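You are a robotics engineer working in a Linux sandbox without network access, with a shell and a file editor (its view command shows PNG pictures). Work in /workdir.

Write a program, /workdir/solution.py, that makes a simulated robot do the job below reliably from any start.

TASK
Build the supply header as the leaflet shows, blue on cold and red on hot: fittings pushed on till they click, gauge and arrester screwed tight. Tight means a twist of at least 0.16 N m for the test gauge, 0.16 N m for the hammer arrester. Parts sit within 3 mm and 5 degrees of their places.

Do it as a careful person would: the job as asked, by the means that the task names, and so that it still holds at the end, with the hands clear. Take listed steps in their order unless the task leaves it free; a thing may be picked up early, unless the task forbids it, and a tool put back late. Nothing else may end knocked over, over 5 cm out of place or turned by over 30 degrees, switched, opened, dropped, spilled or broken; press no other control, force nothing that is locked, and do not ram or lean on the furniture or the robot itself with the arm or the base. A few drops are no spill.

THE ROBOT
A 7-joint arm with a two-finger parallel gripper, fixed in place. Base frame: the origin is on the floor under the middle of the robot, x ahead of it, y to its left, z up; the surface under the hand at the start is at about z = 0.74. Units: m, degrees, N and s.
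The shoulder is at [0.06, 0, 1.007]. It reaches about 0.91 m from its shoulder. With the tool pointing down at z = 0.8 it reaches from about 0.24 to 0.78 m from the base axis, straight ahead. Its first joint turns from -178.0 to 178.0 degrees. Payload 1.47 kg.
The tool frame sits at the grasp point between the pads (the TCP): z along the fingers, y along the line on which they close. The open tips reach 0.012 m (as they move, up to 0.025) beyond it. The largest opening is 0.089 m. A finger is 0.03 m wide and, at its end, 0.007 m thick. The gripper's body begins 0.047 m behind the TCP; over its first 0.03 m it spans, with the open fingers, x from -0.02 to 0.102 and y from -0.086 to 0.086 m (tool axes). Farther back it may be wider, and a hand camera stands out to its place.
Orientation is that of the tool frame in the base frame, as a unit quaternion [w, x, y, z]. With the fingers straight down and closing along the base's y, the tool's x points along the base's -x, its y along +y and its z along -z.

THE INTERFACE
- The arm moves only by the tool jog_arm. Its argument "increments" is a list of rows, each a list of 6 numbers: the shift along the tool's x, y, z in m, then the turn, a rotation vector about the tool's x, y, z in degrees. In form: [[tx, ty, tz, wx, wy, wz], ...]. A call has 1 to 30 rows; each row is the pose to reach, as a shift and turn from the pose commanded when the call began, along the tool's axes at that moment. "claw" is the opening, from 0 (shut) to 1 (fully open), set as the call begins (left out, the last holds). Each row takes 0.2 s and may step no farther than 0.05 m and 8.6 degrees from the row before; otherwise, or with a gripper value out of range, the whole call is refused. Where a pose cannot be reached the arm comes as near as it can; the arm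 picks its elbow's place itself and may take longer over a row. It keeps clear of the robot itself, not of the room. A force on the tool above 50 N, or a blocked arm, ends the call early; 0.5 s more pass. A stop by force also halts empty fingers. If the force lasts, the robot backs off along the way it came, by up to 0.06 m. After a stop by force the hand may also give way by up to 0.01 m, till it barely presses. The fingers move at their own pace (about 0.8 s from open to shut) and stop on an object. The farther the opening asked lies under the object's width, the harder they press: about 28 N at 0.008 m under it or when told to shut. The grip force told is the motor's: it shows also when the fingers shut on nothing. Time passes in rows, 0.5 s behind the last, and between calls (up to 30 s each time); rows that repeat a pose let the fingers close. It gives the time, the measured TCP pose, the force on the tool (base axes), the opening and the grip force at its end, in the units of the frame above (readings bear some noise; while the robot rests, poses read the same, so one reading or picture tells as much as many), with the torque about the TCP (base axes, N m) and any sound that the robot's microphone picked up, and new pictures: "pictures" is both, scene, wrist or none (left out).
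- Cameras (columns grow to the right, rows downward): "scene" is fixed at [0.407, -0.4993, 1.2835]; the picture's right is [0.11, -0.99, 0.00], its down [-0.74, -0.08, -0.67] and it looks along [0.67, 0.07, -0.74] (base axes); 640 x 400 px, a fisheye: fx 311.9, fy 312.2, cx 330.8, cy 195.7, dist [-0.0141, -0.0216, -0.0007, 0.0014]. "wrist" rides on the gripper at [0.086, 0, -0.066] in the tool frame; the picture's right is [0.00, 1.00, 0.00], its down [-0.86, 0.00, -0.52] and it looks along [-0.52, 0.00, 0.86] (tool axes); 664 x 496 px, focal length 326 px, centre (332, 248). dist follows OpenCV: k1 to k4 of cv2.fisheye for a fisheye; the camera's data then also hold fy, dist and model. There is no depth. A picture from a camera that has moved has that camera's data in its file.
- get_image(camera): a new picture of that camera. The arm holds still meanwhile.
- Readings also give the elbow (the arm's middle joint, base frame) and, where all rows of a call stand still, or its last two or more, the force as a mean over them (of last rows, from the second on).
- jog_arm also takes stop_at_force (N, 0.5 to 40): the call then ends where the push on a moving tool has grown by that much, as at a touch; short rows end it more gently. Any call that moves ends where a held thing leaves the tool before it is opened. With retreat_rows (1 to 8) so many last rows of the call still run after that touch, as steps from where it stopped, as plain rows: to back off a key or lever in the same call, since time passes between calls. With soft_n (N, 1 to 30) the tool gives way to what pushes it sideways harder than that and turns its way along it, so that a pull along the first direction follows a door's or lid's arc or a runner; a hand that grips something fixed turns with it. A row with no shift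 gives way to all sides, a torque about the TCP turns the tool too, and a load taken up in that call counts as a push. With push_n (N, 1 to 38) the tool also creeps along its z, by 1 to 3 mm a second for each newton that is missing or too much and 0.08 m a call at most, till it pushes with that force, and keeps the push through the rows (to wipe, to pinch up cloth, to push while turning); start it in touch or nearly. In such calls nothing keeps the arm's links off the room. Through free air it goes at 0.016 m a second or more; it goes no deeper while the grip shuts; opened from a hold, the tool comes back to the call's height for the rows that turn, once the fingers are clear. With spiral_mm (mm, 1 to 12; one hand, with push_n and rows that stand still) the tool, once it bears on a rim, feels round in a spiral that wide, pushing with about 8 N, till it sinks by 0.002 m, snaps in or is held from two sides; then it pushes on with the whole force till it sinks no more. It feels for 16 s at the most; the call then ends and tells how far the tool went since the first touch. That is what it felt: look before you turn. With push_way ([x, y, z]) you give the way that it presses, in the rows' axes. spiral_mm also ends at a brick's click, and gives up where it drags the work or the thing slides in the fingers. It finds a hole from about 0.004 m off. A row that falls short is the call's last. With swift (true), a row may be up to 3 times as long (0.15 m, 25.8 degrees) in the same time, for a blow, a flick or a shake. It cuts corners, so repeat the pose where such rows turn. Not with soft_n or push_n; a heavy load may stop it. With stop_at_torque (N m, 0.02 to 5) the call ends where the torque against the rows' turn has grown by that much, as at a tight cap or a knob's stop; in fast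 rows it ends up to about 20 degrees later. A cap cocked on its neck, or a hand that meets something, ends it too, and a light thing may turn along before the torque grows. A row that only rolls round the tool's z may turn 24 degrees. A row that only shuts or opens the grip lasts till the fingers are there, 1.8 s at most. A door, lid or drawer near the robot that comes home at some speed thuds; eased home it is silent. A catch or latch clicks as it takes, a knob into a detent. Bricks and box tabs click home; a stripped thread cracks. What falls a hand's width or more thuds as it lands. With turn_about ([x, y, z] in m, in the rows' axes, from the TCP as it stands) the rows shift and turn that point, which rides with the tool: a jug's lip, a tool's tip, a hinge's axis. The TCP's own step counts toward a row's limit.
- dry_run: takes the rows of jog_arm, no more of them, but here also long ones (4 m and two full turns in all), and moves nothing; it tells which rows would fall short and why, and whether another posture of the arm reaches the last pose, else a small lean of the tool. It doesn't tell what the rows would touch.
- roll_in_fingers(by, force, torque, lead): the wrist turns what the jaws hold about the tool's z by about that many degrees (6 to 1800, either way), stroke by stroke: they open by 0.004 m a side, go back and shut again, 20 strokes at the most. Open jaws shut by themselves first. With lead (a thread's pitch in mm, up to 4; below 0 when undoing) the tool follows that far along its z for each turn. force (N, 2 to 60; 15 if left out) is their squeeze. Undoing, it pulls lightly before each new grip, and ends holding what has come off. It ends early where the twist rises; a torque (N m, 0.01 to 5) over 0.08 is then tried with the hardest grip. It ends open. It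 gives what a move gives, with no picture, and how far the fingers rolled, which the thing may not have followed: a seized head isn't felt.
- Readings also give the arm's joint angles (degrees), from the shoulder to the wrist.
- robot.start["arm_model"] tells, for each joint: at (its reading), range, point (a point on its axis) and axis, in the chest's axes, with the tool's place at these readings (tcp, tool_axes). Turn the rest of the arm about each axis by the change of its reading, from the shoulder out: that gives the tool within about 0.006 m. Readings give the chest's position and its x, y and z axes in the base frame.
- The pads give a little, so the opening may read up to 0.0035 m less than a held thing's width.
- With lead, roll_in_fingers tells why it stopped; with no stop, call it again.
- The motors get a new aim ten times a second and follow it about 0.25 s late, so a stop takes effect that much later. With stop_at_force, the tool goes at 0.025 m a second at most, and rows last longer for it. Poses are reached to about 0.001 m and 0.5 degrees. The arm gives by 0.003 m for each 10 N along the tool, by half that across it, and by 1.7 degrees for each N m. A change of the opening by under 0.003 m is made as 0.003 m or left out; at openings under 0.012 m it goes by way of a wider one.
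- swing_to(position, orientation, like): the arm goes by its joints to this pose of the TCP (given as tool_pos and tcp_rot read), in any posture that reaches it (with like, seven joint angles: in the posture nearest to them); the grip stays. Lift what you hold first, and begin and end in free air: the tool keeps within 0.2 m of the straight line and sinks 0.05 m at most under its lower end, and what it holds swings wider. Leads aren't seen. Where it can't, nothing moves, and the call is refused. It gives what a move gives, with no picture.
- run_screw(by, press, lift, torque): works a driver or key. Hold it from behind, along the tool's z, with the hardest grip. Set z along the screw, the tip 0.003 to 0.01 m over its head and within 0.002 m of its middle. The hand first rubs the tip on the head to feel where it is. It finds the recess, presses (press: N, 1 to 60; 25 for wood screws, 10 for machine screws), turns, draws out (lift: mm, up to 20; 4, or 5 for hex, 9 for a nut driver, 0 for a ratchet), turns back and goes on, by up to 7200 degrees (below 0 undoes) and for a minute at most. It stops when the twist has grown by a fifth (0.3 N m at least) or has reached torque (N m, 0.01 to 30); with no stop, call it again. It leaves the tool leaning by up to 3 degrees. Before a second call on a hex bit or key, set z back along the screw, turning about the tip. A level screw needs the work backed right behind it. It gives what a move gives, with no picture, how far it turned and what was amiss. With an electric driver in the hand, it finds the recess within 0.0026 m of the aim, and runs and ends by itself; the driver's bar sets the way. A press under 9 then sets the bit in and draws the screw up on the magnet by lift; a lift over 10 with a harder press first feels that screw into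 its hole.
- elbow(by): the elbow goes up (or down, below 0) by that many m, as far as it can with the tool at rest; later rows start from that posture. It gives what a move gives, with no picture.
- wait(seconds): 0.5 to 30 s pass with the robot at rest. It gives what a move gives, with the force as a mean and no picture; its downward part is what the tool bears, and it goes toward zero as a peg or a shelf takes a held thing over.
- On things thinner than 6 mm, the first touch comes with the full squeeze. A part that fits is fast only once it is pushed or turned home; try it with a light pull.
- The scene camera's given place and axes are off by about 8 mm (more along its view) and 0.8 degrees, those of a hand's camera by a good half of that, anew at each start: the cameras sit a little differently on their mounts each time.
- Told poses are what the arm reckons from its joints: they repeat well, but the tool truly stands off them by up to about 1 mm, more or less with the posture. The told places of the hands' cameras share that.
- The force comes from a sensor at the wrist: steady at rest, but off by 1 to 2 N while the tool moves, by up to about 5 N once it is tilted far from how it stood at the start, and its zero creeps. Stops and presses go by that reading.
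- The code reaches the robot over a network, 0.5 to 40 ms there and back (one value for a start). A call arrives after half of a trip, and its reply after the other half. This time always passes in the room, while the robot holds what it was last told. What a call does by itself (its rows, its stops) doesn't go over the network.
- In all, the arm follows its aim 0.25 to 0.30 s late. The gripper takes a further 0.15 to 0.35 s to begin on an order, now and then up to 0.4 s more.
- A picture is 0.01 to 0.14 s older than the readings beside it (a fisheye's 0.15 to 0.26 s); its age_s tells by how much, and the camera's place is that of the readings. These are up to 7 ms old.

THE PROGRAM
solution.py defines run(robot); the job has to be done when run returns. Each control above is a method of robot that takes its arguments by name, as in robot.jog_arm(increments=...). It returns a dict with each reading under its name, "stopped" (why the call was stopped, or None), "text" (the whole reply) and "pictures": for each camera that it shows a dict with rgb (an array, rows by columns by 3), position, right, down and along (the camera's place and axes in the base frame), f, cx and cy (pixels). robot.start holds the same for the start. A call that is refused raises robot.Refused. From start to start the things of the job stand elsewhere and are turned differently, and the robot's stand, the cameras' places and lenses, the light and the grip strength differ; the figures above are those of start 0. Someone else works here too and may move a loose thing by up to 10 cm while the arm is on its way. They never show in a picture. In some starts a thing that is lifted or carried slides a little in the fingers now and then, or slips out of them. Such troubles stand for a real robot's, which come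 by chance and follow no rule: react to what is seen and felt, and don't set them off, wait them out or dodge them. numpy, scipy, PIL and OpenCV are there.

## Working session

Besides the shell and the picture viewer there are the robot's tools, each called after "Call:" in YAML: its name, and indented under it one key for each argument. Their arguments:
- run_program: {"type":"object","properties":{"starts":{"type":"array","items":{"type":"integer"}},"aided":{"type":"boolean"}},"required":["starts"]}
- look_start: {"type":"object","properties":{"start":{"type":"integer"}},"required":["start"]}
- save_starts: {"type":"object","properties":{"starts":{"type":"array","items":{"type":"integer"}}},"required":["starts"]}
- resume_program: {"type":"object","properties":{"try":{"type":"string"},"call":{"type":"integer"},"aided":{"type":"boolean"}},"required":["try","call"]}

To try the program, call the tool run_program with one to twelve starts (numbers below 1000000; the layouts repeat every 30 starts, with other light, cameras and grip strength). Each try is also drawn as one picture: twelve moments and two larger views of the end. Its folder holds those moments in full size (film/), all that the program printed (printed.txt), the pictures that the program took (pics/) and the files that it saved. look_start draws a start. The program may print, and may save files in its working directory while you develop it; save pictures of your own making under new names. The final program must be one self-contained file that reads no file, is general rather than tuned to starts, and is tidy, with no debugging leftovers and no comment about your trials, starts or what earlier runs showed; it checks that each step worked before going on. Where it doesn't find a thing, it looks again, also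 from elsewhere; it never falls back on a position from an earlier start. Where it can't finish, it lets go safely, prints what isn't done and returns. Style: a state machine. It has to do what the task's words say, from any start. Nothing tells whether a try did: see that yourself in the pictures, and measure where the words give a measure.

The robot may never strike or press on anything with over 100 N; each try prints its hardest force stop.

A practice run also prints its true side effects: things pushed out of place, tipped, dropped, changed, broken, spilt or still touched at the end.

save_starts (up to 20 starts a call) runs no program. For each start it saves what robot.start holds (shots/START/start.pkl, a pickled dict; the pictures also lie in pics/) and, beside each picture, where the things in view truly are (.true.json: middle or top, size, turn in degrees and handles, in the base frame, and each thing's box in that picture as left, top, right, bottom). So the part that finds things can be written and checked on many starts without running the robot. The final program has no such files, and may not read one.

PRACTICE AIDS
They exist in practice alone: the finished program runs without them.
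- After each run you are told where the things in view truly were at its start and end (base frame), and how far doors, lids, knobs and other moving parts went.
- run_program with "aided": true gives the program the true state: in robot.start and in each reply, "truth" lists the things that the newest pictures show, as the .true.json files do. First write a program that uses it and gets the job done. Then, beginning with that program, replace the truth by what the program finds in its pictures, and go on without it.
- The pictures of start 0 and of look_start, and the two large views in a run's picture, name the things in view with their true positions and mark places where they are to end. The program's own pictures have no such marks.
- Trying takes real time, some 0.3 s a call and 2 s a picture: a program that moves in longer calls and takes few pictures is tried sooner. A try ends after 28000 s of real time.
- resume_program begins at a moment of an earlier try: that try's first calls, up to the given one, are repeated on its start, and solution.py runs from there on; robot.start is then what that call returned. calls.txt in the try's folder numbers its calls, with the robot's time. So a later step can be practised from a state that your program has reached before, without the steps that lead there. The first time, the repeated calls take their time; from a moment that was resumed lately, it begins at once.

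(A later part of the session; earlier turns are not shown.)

```bash
cd /workdir; cat src/70_job.py
```

```text
# ---------------------------------------------------------------- the job

TWIST = 0.25         # N m, a safe step over the 0.16 that count as tight
HOVER = 0.028        # how high a part waits over the rim or table that it is to meet
MOST_EFFORTS = 24    # moves and setbacks for any one seat


def outward_view(azimuth, out=0.56, height=1.08, tilt=31):
    return shift(SHOULDER * [1, 1, 0]) @ turn(Z, azimuth) @ shift(out, 0, height) @ turn(Y, -tilt) @ DOWNWARD


def view_of(place, spin):
    """A pose of the tool from which the camera looks down on a place on the table."""
    tilt = 12 + 120 * max(norm((place - SHOULDER)[:2]) - 0.62, 0)
    return (shift(*place[:2], TABLE_Z) @ turn(Z, heading(place - SHOULDER)) @ turn(Y, -tilt) @ turn(Z, spin)
            @ DOWNWARD @ shift(0.06, 0, -0.255))


class Job:
    """The states of the work. Each state is a method that gives the next one."""

    def __init__(self, robot):
        self.arm, self.scene = Arm(robot), Scene()
        self.surveyed = False
        self.move = None             # the move under way
        self.grip = None             # the tool's pose in the frame of the part that it holds
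        self.proud = 0.0             # how far the part on the present seat is over its seated height
        self.tight = False           # whether it has been screwed tight
        self.last_place = None       # where the part of the last move was last known to be
        self.favourite = None        # the part to go on with
        self.to_park = []            # places of parts to be taken out of the header's way
        self.not_found = 0
        self.efforts = 0

    @property
    def seat(self):
        return SEATS[len(self.scene.mounted)]

    @property
    def held(self):
        return Part(self.move.part.kind, self.arm.tool @ inverse(self.grip))

    @property
    def seated(self):
        return Part(self.move.part.kind, self.move.target)

    def picture(self, snapshot=None):
        return Picture(*(snapshot or self.arm.snapshot()), self.scene.mount, self.scene.solid())

    def go(self, tool, *obstacles):
        load = np.zeros((0, 3)) if self.grip is None else carry(inverse(self.grip), self.held.kind.skin[0])
        self.arm.travel(tool, union(self.scene.solid(), *obstacles), load)

    def snapshots(self, tools):
        """Takes a picture from each of these poses at which the arm has reach and room."""
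        taken = []
        for tool in tools:
            if has_room(tool, self.arm.opening, self.scene.solid()):
                self.go(tool)
                taken.append(self.arm.snapshot())
        return taken

    def board_views(self):
        """Two sets of views: a row along the table, and a ring round the board. No two calls after
        a setback give quite the same ones."""
        middle, aside = place_of(self.scene.board), 9 * np.sin(2 * self.efforts)
        return ([outward_view(heading(middle - SHOULDER) + side + aside) for side in (-54, -27, 0, 27, 54)],
                [view_of(middle, spin + aside) for spin in (125, 45, -45, -125)])

    def take(self, tool, grip):
        """Slides the open fingers round a part, from behind, and closes them on it."""
        arm = self.arm
        arm.glide(tool @ shift(0, 0, -STAND_OFF))
        arm.glide(tool, 0.004, stop_at_force=7)
        arm.settle(tool)
        arm.set_opening(0)
        trace("grip", arm.opening, grip.width, lean(arm.tool), arm.force)
        if not grip.width - 0.0055 < arm.opening < grip.opening - SLACK + 0.005:
            raise Setback(f"the jaws didn't close squarely on the {self.move.part.kind.name}")
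        self.grip = grip.pose

    def let_go(self):
        self.last_place, self.grip = self.held.middle, None
        self.arm.set_opening(max(self.move.grip.width, self.arm.opening * self.arm.holds) + SLACK)
        self.arm.glide(self.arm.tool @ shift(0, 0, -STAND_OFF))

    # -- getting to know the table

    def find_board(self):
        self.arm.swing(outward_view(0))
        for azimuth in (0, 30, -30, 60, -60):
            self.go(outward_view(azimuth + 9 * np.sin(2 * self.efforts)))
            if self.scene.find_board(self.picture()):
                return self.survey
        raise Setback("the header's board is not in sight")

    def survey(self):
        scene = self.scene
        row, ring = map(self.snapshots, self.board_views())
        if not scene.calibrate([self.picture(taken) for taken in row[1:-1] + ring]):
            raise Setback("the board doesn't show clearly")
        pictures = [self.picture(taken) for taken in row + ring]
        if not scene.find_props(pictures):
            raise Setback("the leaflet or a rack doesn't show clearly")
        scene.update(pictures)
        self.surveyed, self.last_place = True, place_of(scene.board)
        print(f"found {len(scene.loose)} parts")
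        return self.take_stock

    def look_around(self):
        """Looks where a part was last, then from ever more places till none is missing."""
        azimuth = heading(place_of(self.scene.board) - SHOULDER)
        inner_row = [outward_view(azimuth + side, 0.36, 1.1, 12) for side in (60, 20, -20, -60)]
        for views in ([view_of(self.last_place, spin) for spin in (40, -40)], *self.board_views(), inner_row):
            pictures = [self.picture(taken) for taken in self.snapshots(views)]
            if pictures:
                found = self.scene.update(pictures)
                trace("around", self.scene.missing(), [(part.kind.name, part.middle.round(3), round(part.tilt)) for part in found])
                if not self.scene.missing():
                    break
        self.not_found = self.scene.missing()
        return self.take_stock

    def take_stock(self):
        self.to_park = [part.middle for part in self.scene.loose if gets_walled_in(self.scene, part)]
        return self.choose

    # -- taking a part

    def choose(self):
        scene = self.scene
        self.efforts += 1
        if len(scene.mounted) == len(SEATS) or self.efforts > MOST_EFFORTS:
            return self.finish
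        if scene.missing() > self.not_found:
            return self.look_around
        while self.to_park:
            part = scene.nearest(self.to_park.pop(), within=0.03)
            self.move = part and plan_move(scene, part, self.seat if part.kind is self.seat.kind else None)
            if self.move:
                return self.approach
        place = place_of(self.seat.pose(scene.board))
        parts = [part for part in scene.loose if part.kind is self.seat.kind]
        for part in sorted(parts, key=lambda part: (part is not self.favourite, part.lies, norm(part.middle - place))):
            self.move = plan_move(scene, part, self.seat)
            if self.move:
                return self.approach
        self.efforts += MOST_EFFORTS // 4
        raise Setback(f"no {self.seat.kind.name} is within reach")

    def approach(self):
        """Looks at the part from just behind the grip, and goes on only if it is still as planned."""
        arm, scene, move, part = self.arm, self.scene, self.move, self.move.part
        planned, self.last_place = Part(part.kind, part.pose), part.middle
        if arm.opening > move.grip.opening:
            arm.set_opening(move.grip.opening)
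        self.go(looking_pose(move, scene.solid()))
        arm.set_opening(move.grip.opening)
        picture = self.picture()
        match = scene.refine(picture, part)
        scene.update([picture], anew=part if match < 0.35 else None)
        if part not in scene.loose:
            part = scene.nearest(planned.middle, planned.kind)
            if part is None:
                raise Setback(f"the {planned.kind.name} has gone")
            trace("anew", match)
            match = scene.refine(picture, part)
        self.favourite = part
        change = part.change_from(planned)
        tool = change @ move.grip.tool
        trace("see", planned.kind.name, match, step_of(inverse(move.grip.tool) @ tool), "mount" if move.mounts else "shift", move.grip.opening - move.grip.width)
        if (norm(part.middle - planned.middle) > 0.02
                or angle_between(part.pose[:3, 2], (change @ planned.pose)[:3, 2]) > 20
                or np.isinf(rate_tools(tool[None], move.grip.width, move.grip.opening, scene.solid(part))[0])):
            print(f"the {part.kind.name} is not as it was")
            return self.take_stock
        move.part, move.grip.tool = part, tool
        return self.pick

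    def pick(self):
        arm, scene, move = self.arm, self.scene, self.move
        scene.misses.append(move.grip.tool)
        self.take(move.grip.tool, move.grip)
        scene.loose.remove(move.part)
        arm.rise(0.025, 0.008)
        scene.misses.pop()
        return self.carry

    def carry(self):
        """Brings the part over its target, sees how it sits in the fingers, and lines it up."""
        scene, move, kind = self.scene, self.move, self.move.part.kind
        over = shift(0, 0, HOVER + (self.seat.depth if move.mounts else 0)) @ move.target
        self.go(over @ self.grip)
        self.grip = fit_in_hand(self.picture(), kind, self.grip, scene.solid())
        if self.arm.opening < move.grip.width - 0.008:
            raise Setback(f"the {kind.name} has turned in the fingers or left them")
        if move.mounts and kind.lead and (angle_between(self.grip[:3, 2], -Z) > 4
                                          or abs(inverse(self.grip)[0, 3]) > 0.003):
            raise Setback(f"the {kind.name} sits askew in the fingers")
        self.arm.settle(over @ self.grip)
        return self.insert if move.mounts else self.set_down

    def gap(self):
        """How far the held part still is over its target."""
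        return self.held.pose[2, 3] - self.move.target[2, 3]

    def set_down(self):
        move = self.move
        if not self.arm.lower(HOVER - 0.008, 0.003, 5):
            self.arm.lower(0.02, 0.001)
        trace("down", self.held.middle - self.seated.middle, self.arm.force)
        if self.gap() > 0.012:
            raise Setback("something is in the way on the table")
        self.favourite = Part(move.part.kind, shift((self.held.middle - self.seated.middle) * [1, 1, 0]) @ move.target)
        self.scene.loose.append(self.favourite)
        self.let_go()
        return self.choose

    # -- mounting it

    def insert(self):
        """Lowers the part on to its seat, feeling for the way in if it meets the rim."""
        arm, kind, depth = self.arm, self.move.part.kind, self.seat.depth
        rest = depth - 0.002 if kind.lead else 0.004
        if not arm.lower(HOVER - 0.006, 0.003, 5):
            arm.lower(depth + 0.009, 0.001)
        trace("touch", self.gap(), arm.force)
        if self.gap() > rest:
            arm.push_down(7, 8, soft_n=2)
            trace("ease", self.gap(), arm.force)
        if self.gap() > max(rest, depth - 0.004):
            reply = arm.push_down(10, 3, spiral_mm=4)
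            trace("spiral", self.gap(), str(reply["stopped"])[:50], reply.get("the tool went since the first touch"), arm.force)
        if self.gap() > rest and not kind.lead:
            arm.push_down(14, 10, soft_n=2)
            trace("ease", self.gap(), arm.force)
        if not -0.008 < self.gap() < rest + 0.003 and arm.clicks < 1:
            arm.rise(depth + 0.01 - self.gap(), 0.004)
            raise Setback(f"the {kind.name} didn't go on")
        if kind.lead:
            self.tight = "torque asked" in arm.roll(1800, kind.lead, torque=TWIST)
        self.let_go()
        return self.align if kind.lever else self.feel_top

    def feel_top(self):
        """Sets the shut fingertips on the part on the seat, and so finds how high it stands."""
        arm, part = self.arm, self.seated
        tool = fingertip_pose(part.middle + part.kind.length / 2 * Z, self.scene.solid() + part.solid, arm.tool)
        if tool is None:
            raise Setback(f"there is no room over the {part.kind.name}")
        arm.set_opening(0)
        self.go(shift(0, 0, 0.026) @ tool, part.solid)
        if not arm.lower(0.019, 0.002, 5):
            arm.lower(0.014, 0.001)
        self.proud = arm.tool[2, 3] - tool[2, 3]
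        trace("top", self.proud, lean(tool), arm.force)
        if self.proud < -0.005:
            self.move = None
            raise Setback(f"the {part.kind.name} has fallen off")
        if not part.kind.lead and self.proud < 0.012:
            return self.press
        arm.rise(STAND_OFF)
        return self.tick_off if self.tight and self.proud < 0.003 else self.take_off

    def press(self):
        """Presses on the part ever harder till it clicks."""
        arm = self.arm
        for force in (18, 28, 38):
            if arm.clicks < 1:
                arm.push_down(force, soft_n=2)
                trace("push", arm.force, arm.clicks)
        if arm.clicks < 1:
            arm.lower(0.003, 0.0003, 9)
        arm.rise(STAND_OFF, 0.01)
        if arm.clicks < 1:
            return self.take_off
        return self.align if self.seat.kind.lever else self.tick_off

    def take_again(self, pose):
        """Grips the part on the seat, which has this pose."""
        tool = pose @ self.move.grip.pose
        self.go(tool @ shift(0, 0, -STAND_OFF), self.seated.kind.shape.at(pose))
        self.arm.set_opening(self.move.grip.width + SLACK)
        self.take(tool, self.move.grip)

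    def align(self):
        """Looks down on a valve on its stub, and turns it till its lever points the right way."""
        arm, scene, valve = self.arm, self.scene, self.seated
        for _ in range(3):
            self.go(pose_over(valve, scene.solid() + valve.solid), valve.solid)
            arm.set_opening(0.06)
            pose, match = fit_on_table([self.picture()], valve.kind.shape, valve.pose, scene.solid(), (14, 8, 4, 2))
            error = heading((inverse(valve.pose) @ pose)[:3, 0])
            trace("yaw", error, match, step_of(inverse(valve.pose) @ pose))
            if match < 0.35 or abs(error) < (3 if arm.clicks > 0 else 1.5):
                break
            self.take_again(valve.pose @ turn(Z, error))
            arm.glide(valve.pose @ turn(Z, -error) @ inverse(valve.pose) @ arm.tool)
            trace("turned", arm.force)
            self.let_go()
        return self.tick_off if arm.clicks > 0 else self.press

    def take_off(self):
        """Takes a part off its seat for another try, unless a light pull shows that it is fast after all."""
        arm, kind = self.arm, self.move.part.kind
        print(f"the {kind.name} may not be fast")
        self.take_again(shift(0, 0, self.proud) @ self.move.target)
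        if kind.lead:
            self.tight = False
            arm.roll(-1800, kind.lead)
            arm.set_opening(0)
        else:
            weight = arm.force[2]
            arm.rise(0.0025, 0.0005)
            trace("pull", arm.force, weight)
            if self.proud < 0.003 and weight - arm.force[2] > 5:
                self.let_go()
                return self.tick_off
        arm.rise(self.seat.depth + 0.01, 0.003)
        return self.put_aside

    def tick_off(self):
        self.scene.mounted.append(self.seated)
        print(f"{len(self.scene.mounted)}: the {self.seated.kind.name} is on")
        self.move, self.tight, self.efforts, self.arm.clicks = None, False, 0, 0
        return self.choose

    # -- what goes wrong, and the end

    def recover(self):
        """Gets the hand clear after a setback, and sees whether it still holds the part."""
        arm = self.arm
        arm.rest(2)
        if not self.surveyed:
            return self.find_board
        if self.grip is not None and arm.holds:
            arm.rise(0.015, 0.005)
            return self.put_aside
        if self.grip is not None:
            self.last_place, self.grip = self.held.middle, None
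        if arm.holds:
            arm.set_opening(arm.opening + SLACK)
        if arm.tool[2, 3] < TABLE_Z + 0.22:
            arm.glide(arm.tool @ shift(0, 0, -0.05), 0.01, may_stop=True)
        if self.move and self.move.mounts and norm((self.last_place - self.seated.middle)[:2]) < 0.015:
            return self.feel_top
        return self.look_around

    def put_aside(self):
        """Makes for a free spot, so that the part can be put down and gripped afresh."""
        part, grips = self.move.part, self.move.grip.only(None)
        grips.pose, grips.width = self.grip[None], np.array([self.arm.opening])
        spots = np.roll(list(free_spots(self.scene, self.held)), self.efforts, axis=0)
        move = next(filter(None, (shifting_move(part, grips, spot, self.scene.solid()) for spot in spots)), None)
        if move is None:
            raise Setback(f"there is no room to put the {part.kind.name} down")
        self.move = move
        return self.carry

    def finish(self):
        with suppress(Setback, self.arm.robot.Refused):
            if self.grip is not None:
                self.arm.lower(0.15, 0.005)
                self.let_go()
            self.go(outward_view(heading(place_of(self.arm.tool) - SHOULDER), 0.4))
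        left = [seat.kind.name for seat in SEATS[len(self.scene.mounted):]]
        print("not mounted: " + ", ".join(left) if left else "the header is built")


def run(robot):
    job = Job(robot)
    state = job.find_board
    while state:
        try:
            state = state()
        except (Setback, robot.Refused, ValueError) as setback:
            print(setback)
            job.efforts += 1
            state = job.recover if job.efforts < MOST_EFFORTS + 4 else job.finish
```

```bash
cd /workdir; cat src/10_geometry.py src/20_solid.py src/30_things.py
```

```text
"""Builds the supply header: finds the parts with the wrist camera, stands up those that lie,
sets each on its seat in the leaflet's order, and screws it tight or presses it till it clicks."""
from contextlib import suppress
from dataclasses import dataclass
from functools import cache

import cv2
import numpy as np
from scipy.spatial.transform import Rotation

MM = 0.001
TABLE_Z = 0.74
X, Y, Z = np.eye(3)


# ---------------------------------------------------------------- poses (4 x 4, singly or stacked)

def shift(*offset):
    offset = np.asarray(offset[0] if len(offset) == 1 else offset, float)
    pose = np.tile(np.eye(4), offset.shape[:-1] + (1, 1))
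    pose[..., :3, 3] = offset
    return pose


def turn(axis, degrees=1.0):
    """Turn about axis by degrees times the axis' length."""
    vector = np.asarray(degrees, float)[..., None] * np.asarray(axis, float)
    pose = np.tile(np.eye(4), vector.shape[:-1] + (1, 1))
    matrices = Rotation.from_rotvec(vector.reshape(-1, 3), degrees=True).as_matrix()
    pose[..., :3, :3] = matrices.reshape(vector.shape[:-1] + (3, 3))
    return pose


def nudge(step):
    """The pose of a step given as three shifts in m and three turns in degrees."""
    step = np.asarray(step, float)
    return shift(step[..., :3]) @ turn(step[..., 3:])


def step_of(pose):
    return np.r_[pose[:3, 3], Rotation.from_matrix(pose[:3, :3]).as_rotvec(degrees=True)]


def inverse(pose):
    return np.linalg.inv(pose)


def carry(pose, points):
    return points @ np.swapaxes(pose[..., :3, :3], -1, -2) + pose[..., None, :3, 3]


def place_of(pose):
    return pose[..., :3, 3]


def norm(vectors):
    return np.linalg.norm(vectors, axis=-1)


def unit(vectors):
    return vectors / np.maximum(norm(vectors)[..., None], 1e-12)


def angle_between(a, b):
    return np.degrees(np.arccos(np.clip((unit(a) * unit(b)).sum(-1), -1, 1)))


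def heading(vector):
    return np.degrees(np.arctan2(vector[..., 1], vector[..., 0]))


def wrapped(degrees):
    return (degrees + 180) % 360 - 180


def grid(*ranges):
    return np.stack(np.meshgrid(*ranges, indexing="ij"), -1).reshape(-1, len(ranges))


def all_products(first, second):
    return (first.reshape(-1, 1, 4, 4) @ second.reshape(1, -1, 4, 4)).reshape(-1, 4, 4)


# ---------------------------------------------------------------- shapes

GREY, DARK, WHITE, BRASS, COPPER, RED, BLUE, WOOD, ANY = range(9)


@dataclass
class Solid:
    """A union of boxes and tapered rods. size: half edges, or the two end radii and half length.
    Only pieces that are marked exact lend their outline to a fit."""
    frame: np.ndarray
    size: np.ndarray
    is_box: np.ndarray
    colour: np.ndarray
    exact: np.ndarray

    def at(self, pose):
        return Solid(pose @ self.frame, self.size, self.is_box, self.colour, self.exact)

    def __add__(self, other):
        return Solid(*(np.concatenate(pair) for pair in zip(vars(self).values(), vars(other).values())))

    def only(self, which):
        return Solid(*(field[which] for field in vars(self).values()))

    def painted(self, colour):
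        return Solid(self.frame, self.size, self.is_box, np.full_like(self.colour, colour), self.exact)

    def cast(self, eye, rays):
        """Distance along each ray to the first piece that it meets, and that piece (-1: none)."""
        depth, piece = np.full(len(rays), np.inf), np.full(len(rays), -1)
        for i, (frame, (a, b, half)) in enumerate(zip(self.frame, self.size)):
            o = (eye - frame[:3, 3]) @ frame[:3, :3]
            radius = norm(self.size[i])
            near = np.flatnonzero(rays @ (frame[:3, 3] - eye) > np.sqrt(o @ o - radius ** 2)
                                  if o @ o > radius ** 2 else np.ones(len(rays)))
            d = rays[near] @ frame[:3, :3] + 1e-12
            sides = np.sort([(-self.size[i] - o) / d, (self.size[i] - o) / d], axis=0)
            if self.is_box[i]:
                enter, leave = sides[0].max(1), sides[1].min(1)
            else:
                slope = (b - a) / (2 * half)
                level, growth = (a + b) / 2 + slope * o[2], slope * d[:, 2]
                square = d[:, 0] ** 2 + d[:, 1] ** 2 - growth ** 2
                linear = d[:, :2] @ o[:2] - level * growth
                spread = linear ** 2 - square * (o[:2] @ o[:2] - level ** 2)
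                root = np.sqrt(np.maximum(spread, 0))
                enter = np.where((square < 0) & (growth < 0), -np.inf, (-linear - root) / square)
                leave = np.where((square < 0) & (growth > 0), np.inf, (-linear + root) / square)
                enter = np.maximum(enter, sides[0][:, 2])
                leave = np.where(spread < 0, -np.inf, np.minimum(leave, sides[1][:, 2]))
            first = (enter < leave) & (enter > 0) & (enter < depth[near])
            depth[near[first]], piece[near[first]] = enter[first], i
        return depth, piece

    def distance(self, points, limit=0.04):
        """Distance from each point to the nearest piece, negative inside, and no more than limit."""
        flat = points.reshape(-1, 3)
        x, y, z = flat.T.copy()
        nearest = np.full(len(flat), limit)
        halves = np.where(self.is_box[:, None], self.size, self.size[:, [0, 0, 2]].clip(self.size[:, [1, 1, 2]]))
        extents = (abs(self.frame[:, :3, :3]) @ halves[..., None])[..., 0] + limit
        lows, highs = place_of(self.frame) - extents, place_of(self.frame) + extents
        first, last = np.array([(a.min(initial=9), a.max(initial=-9)) for a in (x, y, z)]).T
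        for i in np.flatnonzero(((lows < last) & (highs > first)).all(1)):
            near = np.flatnonzero((z < highs[i, 2]) & (x > lows[i, 0]) & (x < highs[i, 0]))
            near = near[(y[near] > lows[i, 1]) & (y[near] < highs[i, 1])]
            out = abs((np.c_[x[near], y[near], z[near]] - place_of(self.frame[i])) @ self.frame[i, :3, :3]).T
            if not self.is_box[i]:
                out[:2] = np.hypot(out[0], out[1]), -np.ones(len(near))
            out -= halves[i][:, None]
            nearest[near] = np.minimum(nearest[near], norm(np.maximum(out, 0).T) + np.minimum(out.max(0), 0))
        return nearest.reshape(points.shape[:-1])

    def outline(self, eye, spacing):
        """Points on the rims, edges and flanks that may show as an outline: places, directions, pieces."""
        places, ways, pieces = [], [], []
        for i in np.flatnonzero(self.exact):
            frame, (a, b, half), lines, curves = self.frame[i], self.size[i], [], []
            if self.is_box[i]:
                corners = grid(*[(-1, 1)] * 3) * self.size[i]
                lines = [(corners[j], corners[j + bit]) for j in range(8) for bit in (1, 2, 4) if not j & bit]
            else:
                for radius, z in ((a, -half), (b, half)):
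                    t = np.linspace(0, 2 * np.pi, max(12, int(2 * np.pi * radius / spacing)), endpoint=False)
                    curves.append((np.c_[radius * np.cos(t), radius * np.sin(t), z + 0 * t],
                                   np.c_[-np.sin(t), np.cos(t), 0 * t]))
                o = (eye - frame[:3, 3]) @ frame[:3, :3]
                cosine = ((a + b) / 2 + (b - a) / (2 * half) * o[2]) / norm(o[:2])
                if abs(cosine) < 1:
                    for t in np.arctan2(o[1], o[0]) + np.arccos(cosine) * np.array([-1, 1]):
                        side = np.array([np.cos(t), np.sin(t), 0])
                        lines.append((a * side - half * Z, b * side + half * Z))
            for start, end in lines:
                count = int(np.clip(round(norm(end - start) / spacing), 0, 60))
                t = (np.arange(count)[:, None] + 0.5) / max(count, 1)
                curves.append((start + t * (end - start), unit(end - start) + 0 * t))
            for points, directions in curves:
                places.append(carry(frame, points))
                ways.append(directions @ frame[:3, :3].T)
                pieces.append(np.full(len(points), i))
        return np.concatenate(places), np.concatenate(ways), np.concatenate(pieces)

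    def skin(self, spacing):
        """Even samples of the outer surface: places, outward normals as long as the area, colours."""
        places, normals, colours = [], [], []
        for i, (frame, size) in enumerate(zip(self.frame, self.size)):
            (a, b, half), patches = size, []
            if self.is_box[i]:
                counts = np.maximum(1, np.round(2 * size / spacing)).astype(int)
                for axis, sign in grid(range(3), (-1, 1)):
                    ticks = [[sign] if k == axis else (2 * np.arange(n) + 1) / n - 1 for k, n in enumerate(counts)]
                    points = grid(*ticks) * size
                    area = 4 * size.prod() / size[axis] / len(points)
                    patches.append((points, np.tile(sign * area * np.eye(3)[axis], (len(points), 1))))
            else:
                for (r0, z0), (r1, z1) in (((0, -half), (a, -half)), ((a, -half), (b, half)), ((b, half), (0, half))):
                    rings = max(1, round(np.hypot(r1 - r0, z1 - z0) / spacing))
                    for k in range(rings):
                        r, z = r0 + (r1 - r0) * (k + 0.5) / rings, z0 + (z1 - z0) * (k + 0.5) / rings
                        count = max(3, round(2 * np.pi * r / spacing))
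                        t = 2 * np.pi * (np.arange(count) + k / 2) / count
                        side = np.c_[np.cos(t), np.sin(t), 0 * t]
                        patches.append((r * side + z * Z,
                                        ((z1 - z0) * side + (r0 - r1) * Z) * 2 * np.pi * r / count / rings))
            places.append(carry(frame, np.concatenate([p for p, _ in patches])))
            normals.append(np.concatenate([n for _, n in patches]) @ frame[:3, :3].T)
            colours.append(np.full(len(places[-1]), self.colour[i]))
        places, normals, colours = map(np.concatenate, (places, normals, colours))
        outer = self.distance(places + 0.05 * MM * unit(normals)) > 0
        return places[outer], normals[outer], colours[outer]


def box(xs, ys, zs, colour, exact=True):
    """A box from its spans in mm."""
    spans = np.array([xs, ys, zs]) * MM
    return Solid(shift(spans.mean(1))[None], abs(np.diff(spans).T) / 2,
                 np.array([True]), np.array([colour]), np.array([exact]))


def rod(z0, z1, r0, colour, r1=None, exact=True):
    """A rod along z from its ends and radii in mm."""
    size = np.array([[r0, r0 if r1 is None else r1, (z1 - z0) / 2]]) * MM
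    return Solid(shift(0, 0, (z0 + z1) / 2 * MM)[None], size,
                 np.array([False]), np.array([colour]), np.array([exact]))


def union(*solids):
    return sum(solids[1:], solids[0])


# ---------------------------------------------------------------- the things of the job
# A part's frame lies in the middle of its lower end, z up its axis, a valve's lever towards x.
# The board's frame lies on the table under its middle, x from the hot pipe to the cold one.

def valve_shape(colour):
    lever = union(*[rod(25.5, 57.8, 4.2, colour).at(shift(22.8 * MM, y * MM, 0)) for y in (-3.3, 3.3)],
                  box((18.7, 26.9), (-3.3, 3.3), (25.6, 57.7), colour, exact=False))
    return union(rod(0, 4, 11.8, WHITE), rod(4, 14.5, 12.65, BRASS), rod(14.5, 47.5, 12.3, BRASS, exact=False),
                 rod(47.5, 57.8, 12.65, BRASS), rod(57.8, 62, 11.5, colour), rod(-0.1, 62.1, 8.5, ANY, exact=False),
                 rod(12, 20, 4, BRASS, exact=False).at(shift(0, 0, 31 * MM) @ turn(Y, 90)), lever)


def tail_shape(colour):
    return union(rod(0, 21, 7.8, colour), rod(21, 23.5, 7.8, DARK, exact=False), rod(23.5, 79.2, 7.8, colour))


CAP = union(rod(0, 3.6, 11.9, WHITE), rod(3.6, 17, 12.55, BRASS), rod(17, 22, 12.55, BRASS, 11.5),
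            rod(22, 25.7, 11.5, BRASS), rod(25.7, 27.7, 11.5, BRASS, 9.8), rod(-0.1, 1, 8.5, ANY, exact=False))
ARRESTER = union(rod(0, 16, 14.3, BRASS, exact=False), rod(16, 24, 12.1, COPPER, 13.9), rod(24, 50, 13.9, COPPER),
                 rod(50, 76, 14.6, WHITE), rod(76, 90.5, 13.9, COPPER), rod(90.5, 100, 13.9, COPPER, 10.7))
GAUGE = union(rod(0, 26.4, 11, BRASS, exact=False), rod(26.4, 47.5, 24.7, DARK), rod(47, 47.7, 22.6, WHITE))


def manifold(colour, side):
    """One pipe with its clamps and outlets; the other is the same, turned end for end."""
    lying = shift(0, 0, 32 * MM) @ turn(X, -90)
    pipe = union(rod(-147, 147, 14.3, COPPER), rod(147, 162, 15.3, COPPER), rod(-162, -147, 15.3, COPPER),
                 rod(162, 171, 13, BRASS, exact=False), rod(171, 178, 10, BRASS, exact=False)).at(lying)
    stub = union(rod(40, 50, 10, COPPER), rod(50, 79.5, 8, COPPER))
    stud = union(rod(36, 60, 12 - side, BRASS, exact=False), rod(60, 71.5, 8.4 - 1.9 * side, BRASS))
    return union(pipe, stud.at(shift(0, -120 * MM * side, 0)),
                 *[stub.at(shift(0, y * MM * side, 0)) for y in (115, 40, -35)],
                 *[box((-20, 20), (y - 7, y + 7), (12, 52), colour, exact=False) for y in (-77.5, 77.5)],
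                 box((27 * side, 43 * side), (-25, 25), (12, 12.2), colour)).at(shift(40 * MM * side, 0, 0))


BOARD = union(box((-88, 88), (-175, 175), (0, 12), WOOD), manifold(BLUE, 1), manifold(RED, -1))
RACK = box((-25, 25), (-75, 75), (0, 17), WOOD)
PLATE_TOP, RACK_FLOOR = 0.012, 0.005
LEAFLET = box((0, 4), (-210, 210), (0, 300), WHITE).at(turn(Y, 30))
TABLE = box((-3000, 3000), (-3000, 3000), (-50, 0), GREY, exact=False).at(shift(0, 0, TABLE_Z))
WORKTOP = union(box((-370, 420), (-595, 595), (-50, 0), GREY, exact=False),
                box((-3000, 3000), (-3000, 3000), (-50, -1), ANY, exact=False),
                box((440, 500), (-1500, 1500), (0, 700), ANY, exact=False))

CAMERA = shift(0.0865, 0, -0.0655) @ turn(Y, -31) @ turn(Z, 90)
FULL_OPENING = 0.089


def tip_reach(opening):
    """How far the finger tips stand beyond the TCP; they swing on links 55 mm long."""
    return np.sqrt(0.055 ** 2 - (opening / 2 - 0.009) ** 2) - 0.030


def fingers(opening):
    finger = union(box((-15, 15), (0, 7), (-16, 0), DARK), box((-15, 15), (0, 10), (-44, -16), DARK),
                   box((-15, 15), (2, 18), (-52, -44), DARK), box((-16, 16), (4, 41), (-76, -52), DARK))
    finger = finger.at(shift(0, opening / 2, tip_reach(opening)))
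    return finger + finger.at(turn(Z, 180))


@dataclass(eq=False)
class Kind:
    name: str
    shape: Solid
    length: float
    radius: float
    colour: int              # what shows most of it
    span: tuple              # the stretch of its axis that the fingers can hold
    lever: float = 0.0       # how far the lever stands out beyond the body
    lead: float = 0.0        # pitch in mm if it is screwed on

    def __post_init__(self):
        self.skin = self.shape.skin(self.radius / 1.6)
        self.fine_skin = self.shape.skin(self.radius / 4)
        self.finest_skin = self.shape.skin(self.radius / 8)

    def resting_poses(self):
        """The ways it can rest on the table, with its middle over the origin; the usual ones first."""
        spins = turn(Z, np.arange(0, 360, 15.0))
        ends = spins if self.lever else spins[:1]
        middle = shift(0, 0, -self.length / 2)
        standing = shift(0, 0, TABLE_Z + self.length / 2) @ ends
        lying = shift(0, 0, TABLE_Z + self.radius) @ spins @ turn(X, 90)
        rolls = (-11, 191) if self.lever else (0,)
        return [standing @ middle, *[lying @ turn(Z, roll) @ middle for roll in rolls],
                standing @ turn(X, 180) @ middle]


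END_CAP = Kind("end cap", CAP, 0.028, 0.013, BRASS, (0.004, 0.027))
TEST_GAUGE = Kind("test gauge", GAUGE, 0.048, 0.025, WHITE, (0.026, 0.048), lead=1.8)
HAMMER_ARRESTER = Kind("hammer arrester", ARRESTER, 0.102, 0.0145, COPPER, (0.016, 0.094), lead=1.8)
BLUE_VALVE = Kind("blue valve", valve_shape(BLUE), 0.062, 0.013, BRASS, (0.023, 0.058), lever=0.014)
RED_VALVE = Kind("red valve", valve_shape(RED), 0.062, 0.013, BRASS, (0.023, 0.058), lever=0.014)
BLUE_TAIL = Kind("blue tail", tail_shape(BLUE), 0.080, 0.008, BLUE, (0.024, 0.080))
RED_TAIL = Kind("red tail", tail_shape(RED), 0.080, 0.008, RED, (0.024, 0.080))
KINDS = (END_CAP, TEST_GAUGE, HAMMER_ARRESTER, BLUE_VALVE, RED_VALVE, BLUE_TAIL, RED_TAIL)


@dataclass(eq=False)
class Part:
    kind: Kind
    pose: np.ndarray

    @property
    def solid(self):
        return self.kind.shape.at(self.pose)

    @property
    def middle(self):
        return place_of(self.pose) + self.pose[:3, 2] * self.kind.length / 2

    @property
    def tilt(self):
        return angle_between(self.pose[:3, 2], Z)

    @property
    def lies(self):
        return 45 < self.tilt < 135

    def change_from(self, earlier):
        """The slide and turn on the table that take an earlier pose of this part to its present one."""
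        axis = 2 if self.lies else 0
        spin = heading(self.pose[:3, axis]) - heading(earlier.pose[:3, axis]) if self.lies or self.kind.lever else 0
        return shift(self.middle) @ turn(Z, spin) @ shift(-earlier.middle)


@dataclass
class Seat:
    """Where a part is to end: the place of its lower end on the board, in mm."""
    kind: Kind
    place: tuple
    depth: float = 0.018     # how far it goes down from the rim that it first meets

    def pose(self, board):
        return board @ shift(np.array(self.place) * MM) @ turn(Z, 180)


OUTLETS = (((40, 115), BLUE_VALVE, BLUE_TAIL), ((40, 40), BLUE_VALVE, BLUE_TAIL),
           ((-40, -115), RED_VALVE, RED_TAIL), ((-40, -40), RED_VALVE, RED_TAIL))
SEATS = (Seat(HAMMER_ARRESTER, (-40, 120, 62), 0.010), Seat(TEST_GAUGE, (40, -120, 62), 0.010),
         Seat(END_CAP, (40, -35, 62)), Seat(END_CAP, (-40, 35, 62)),
         *[Seat(valve, (*at, 62)) for at, valve, _ in OUTLETS],
         *[Seat(tail, (*at, 104), 0.020) for at, _, tail in OUTLETS],
         *[Seat(END_CAP, (*at, 164), 0.020) for at, _, _ in OUTLETS])
```

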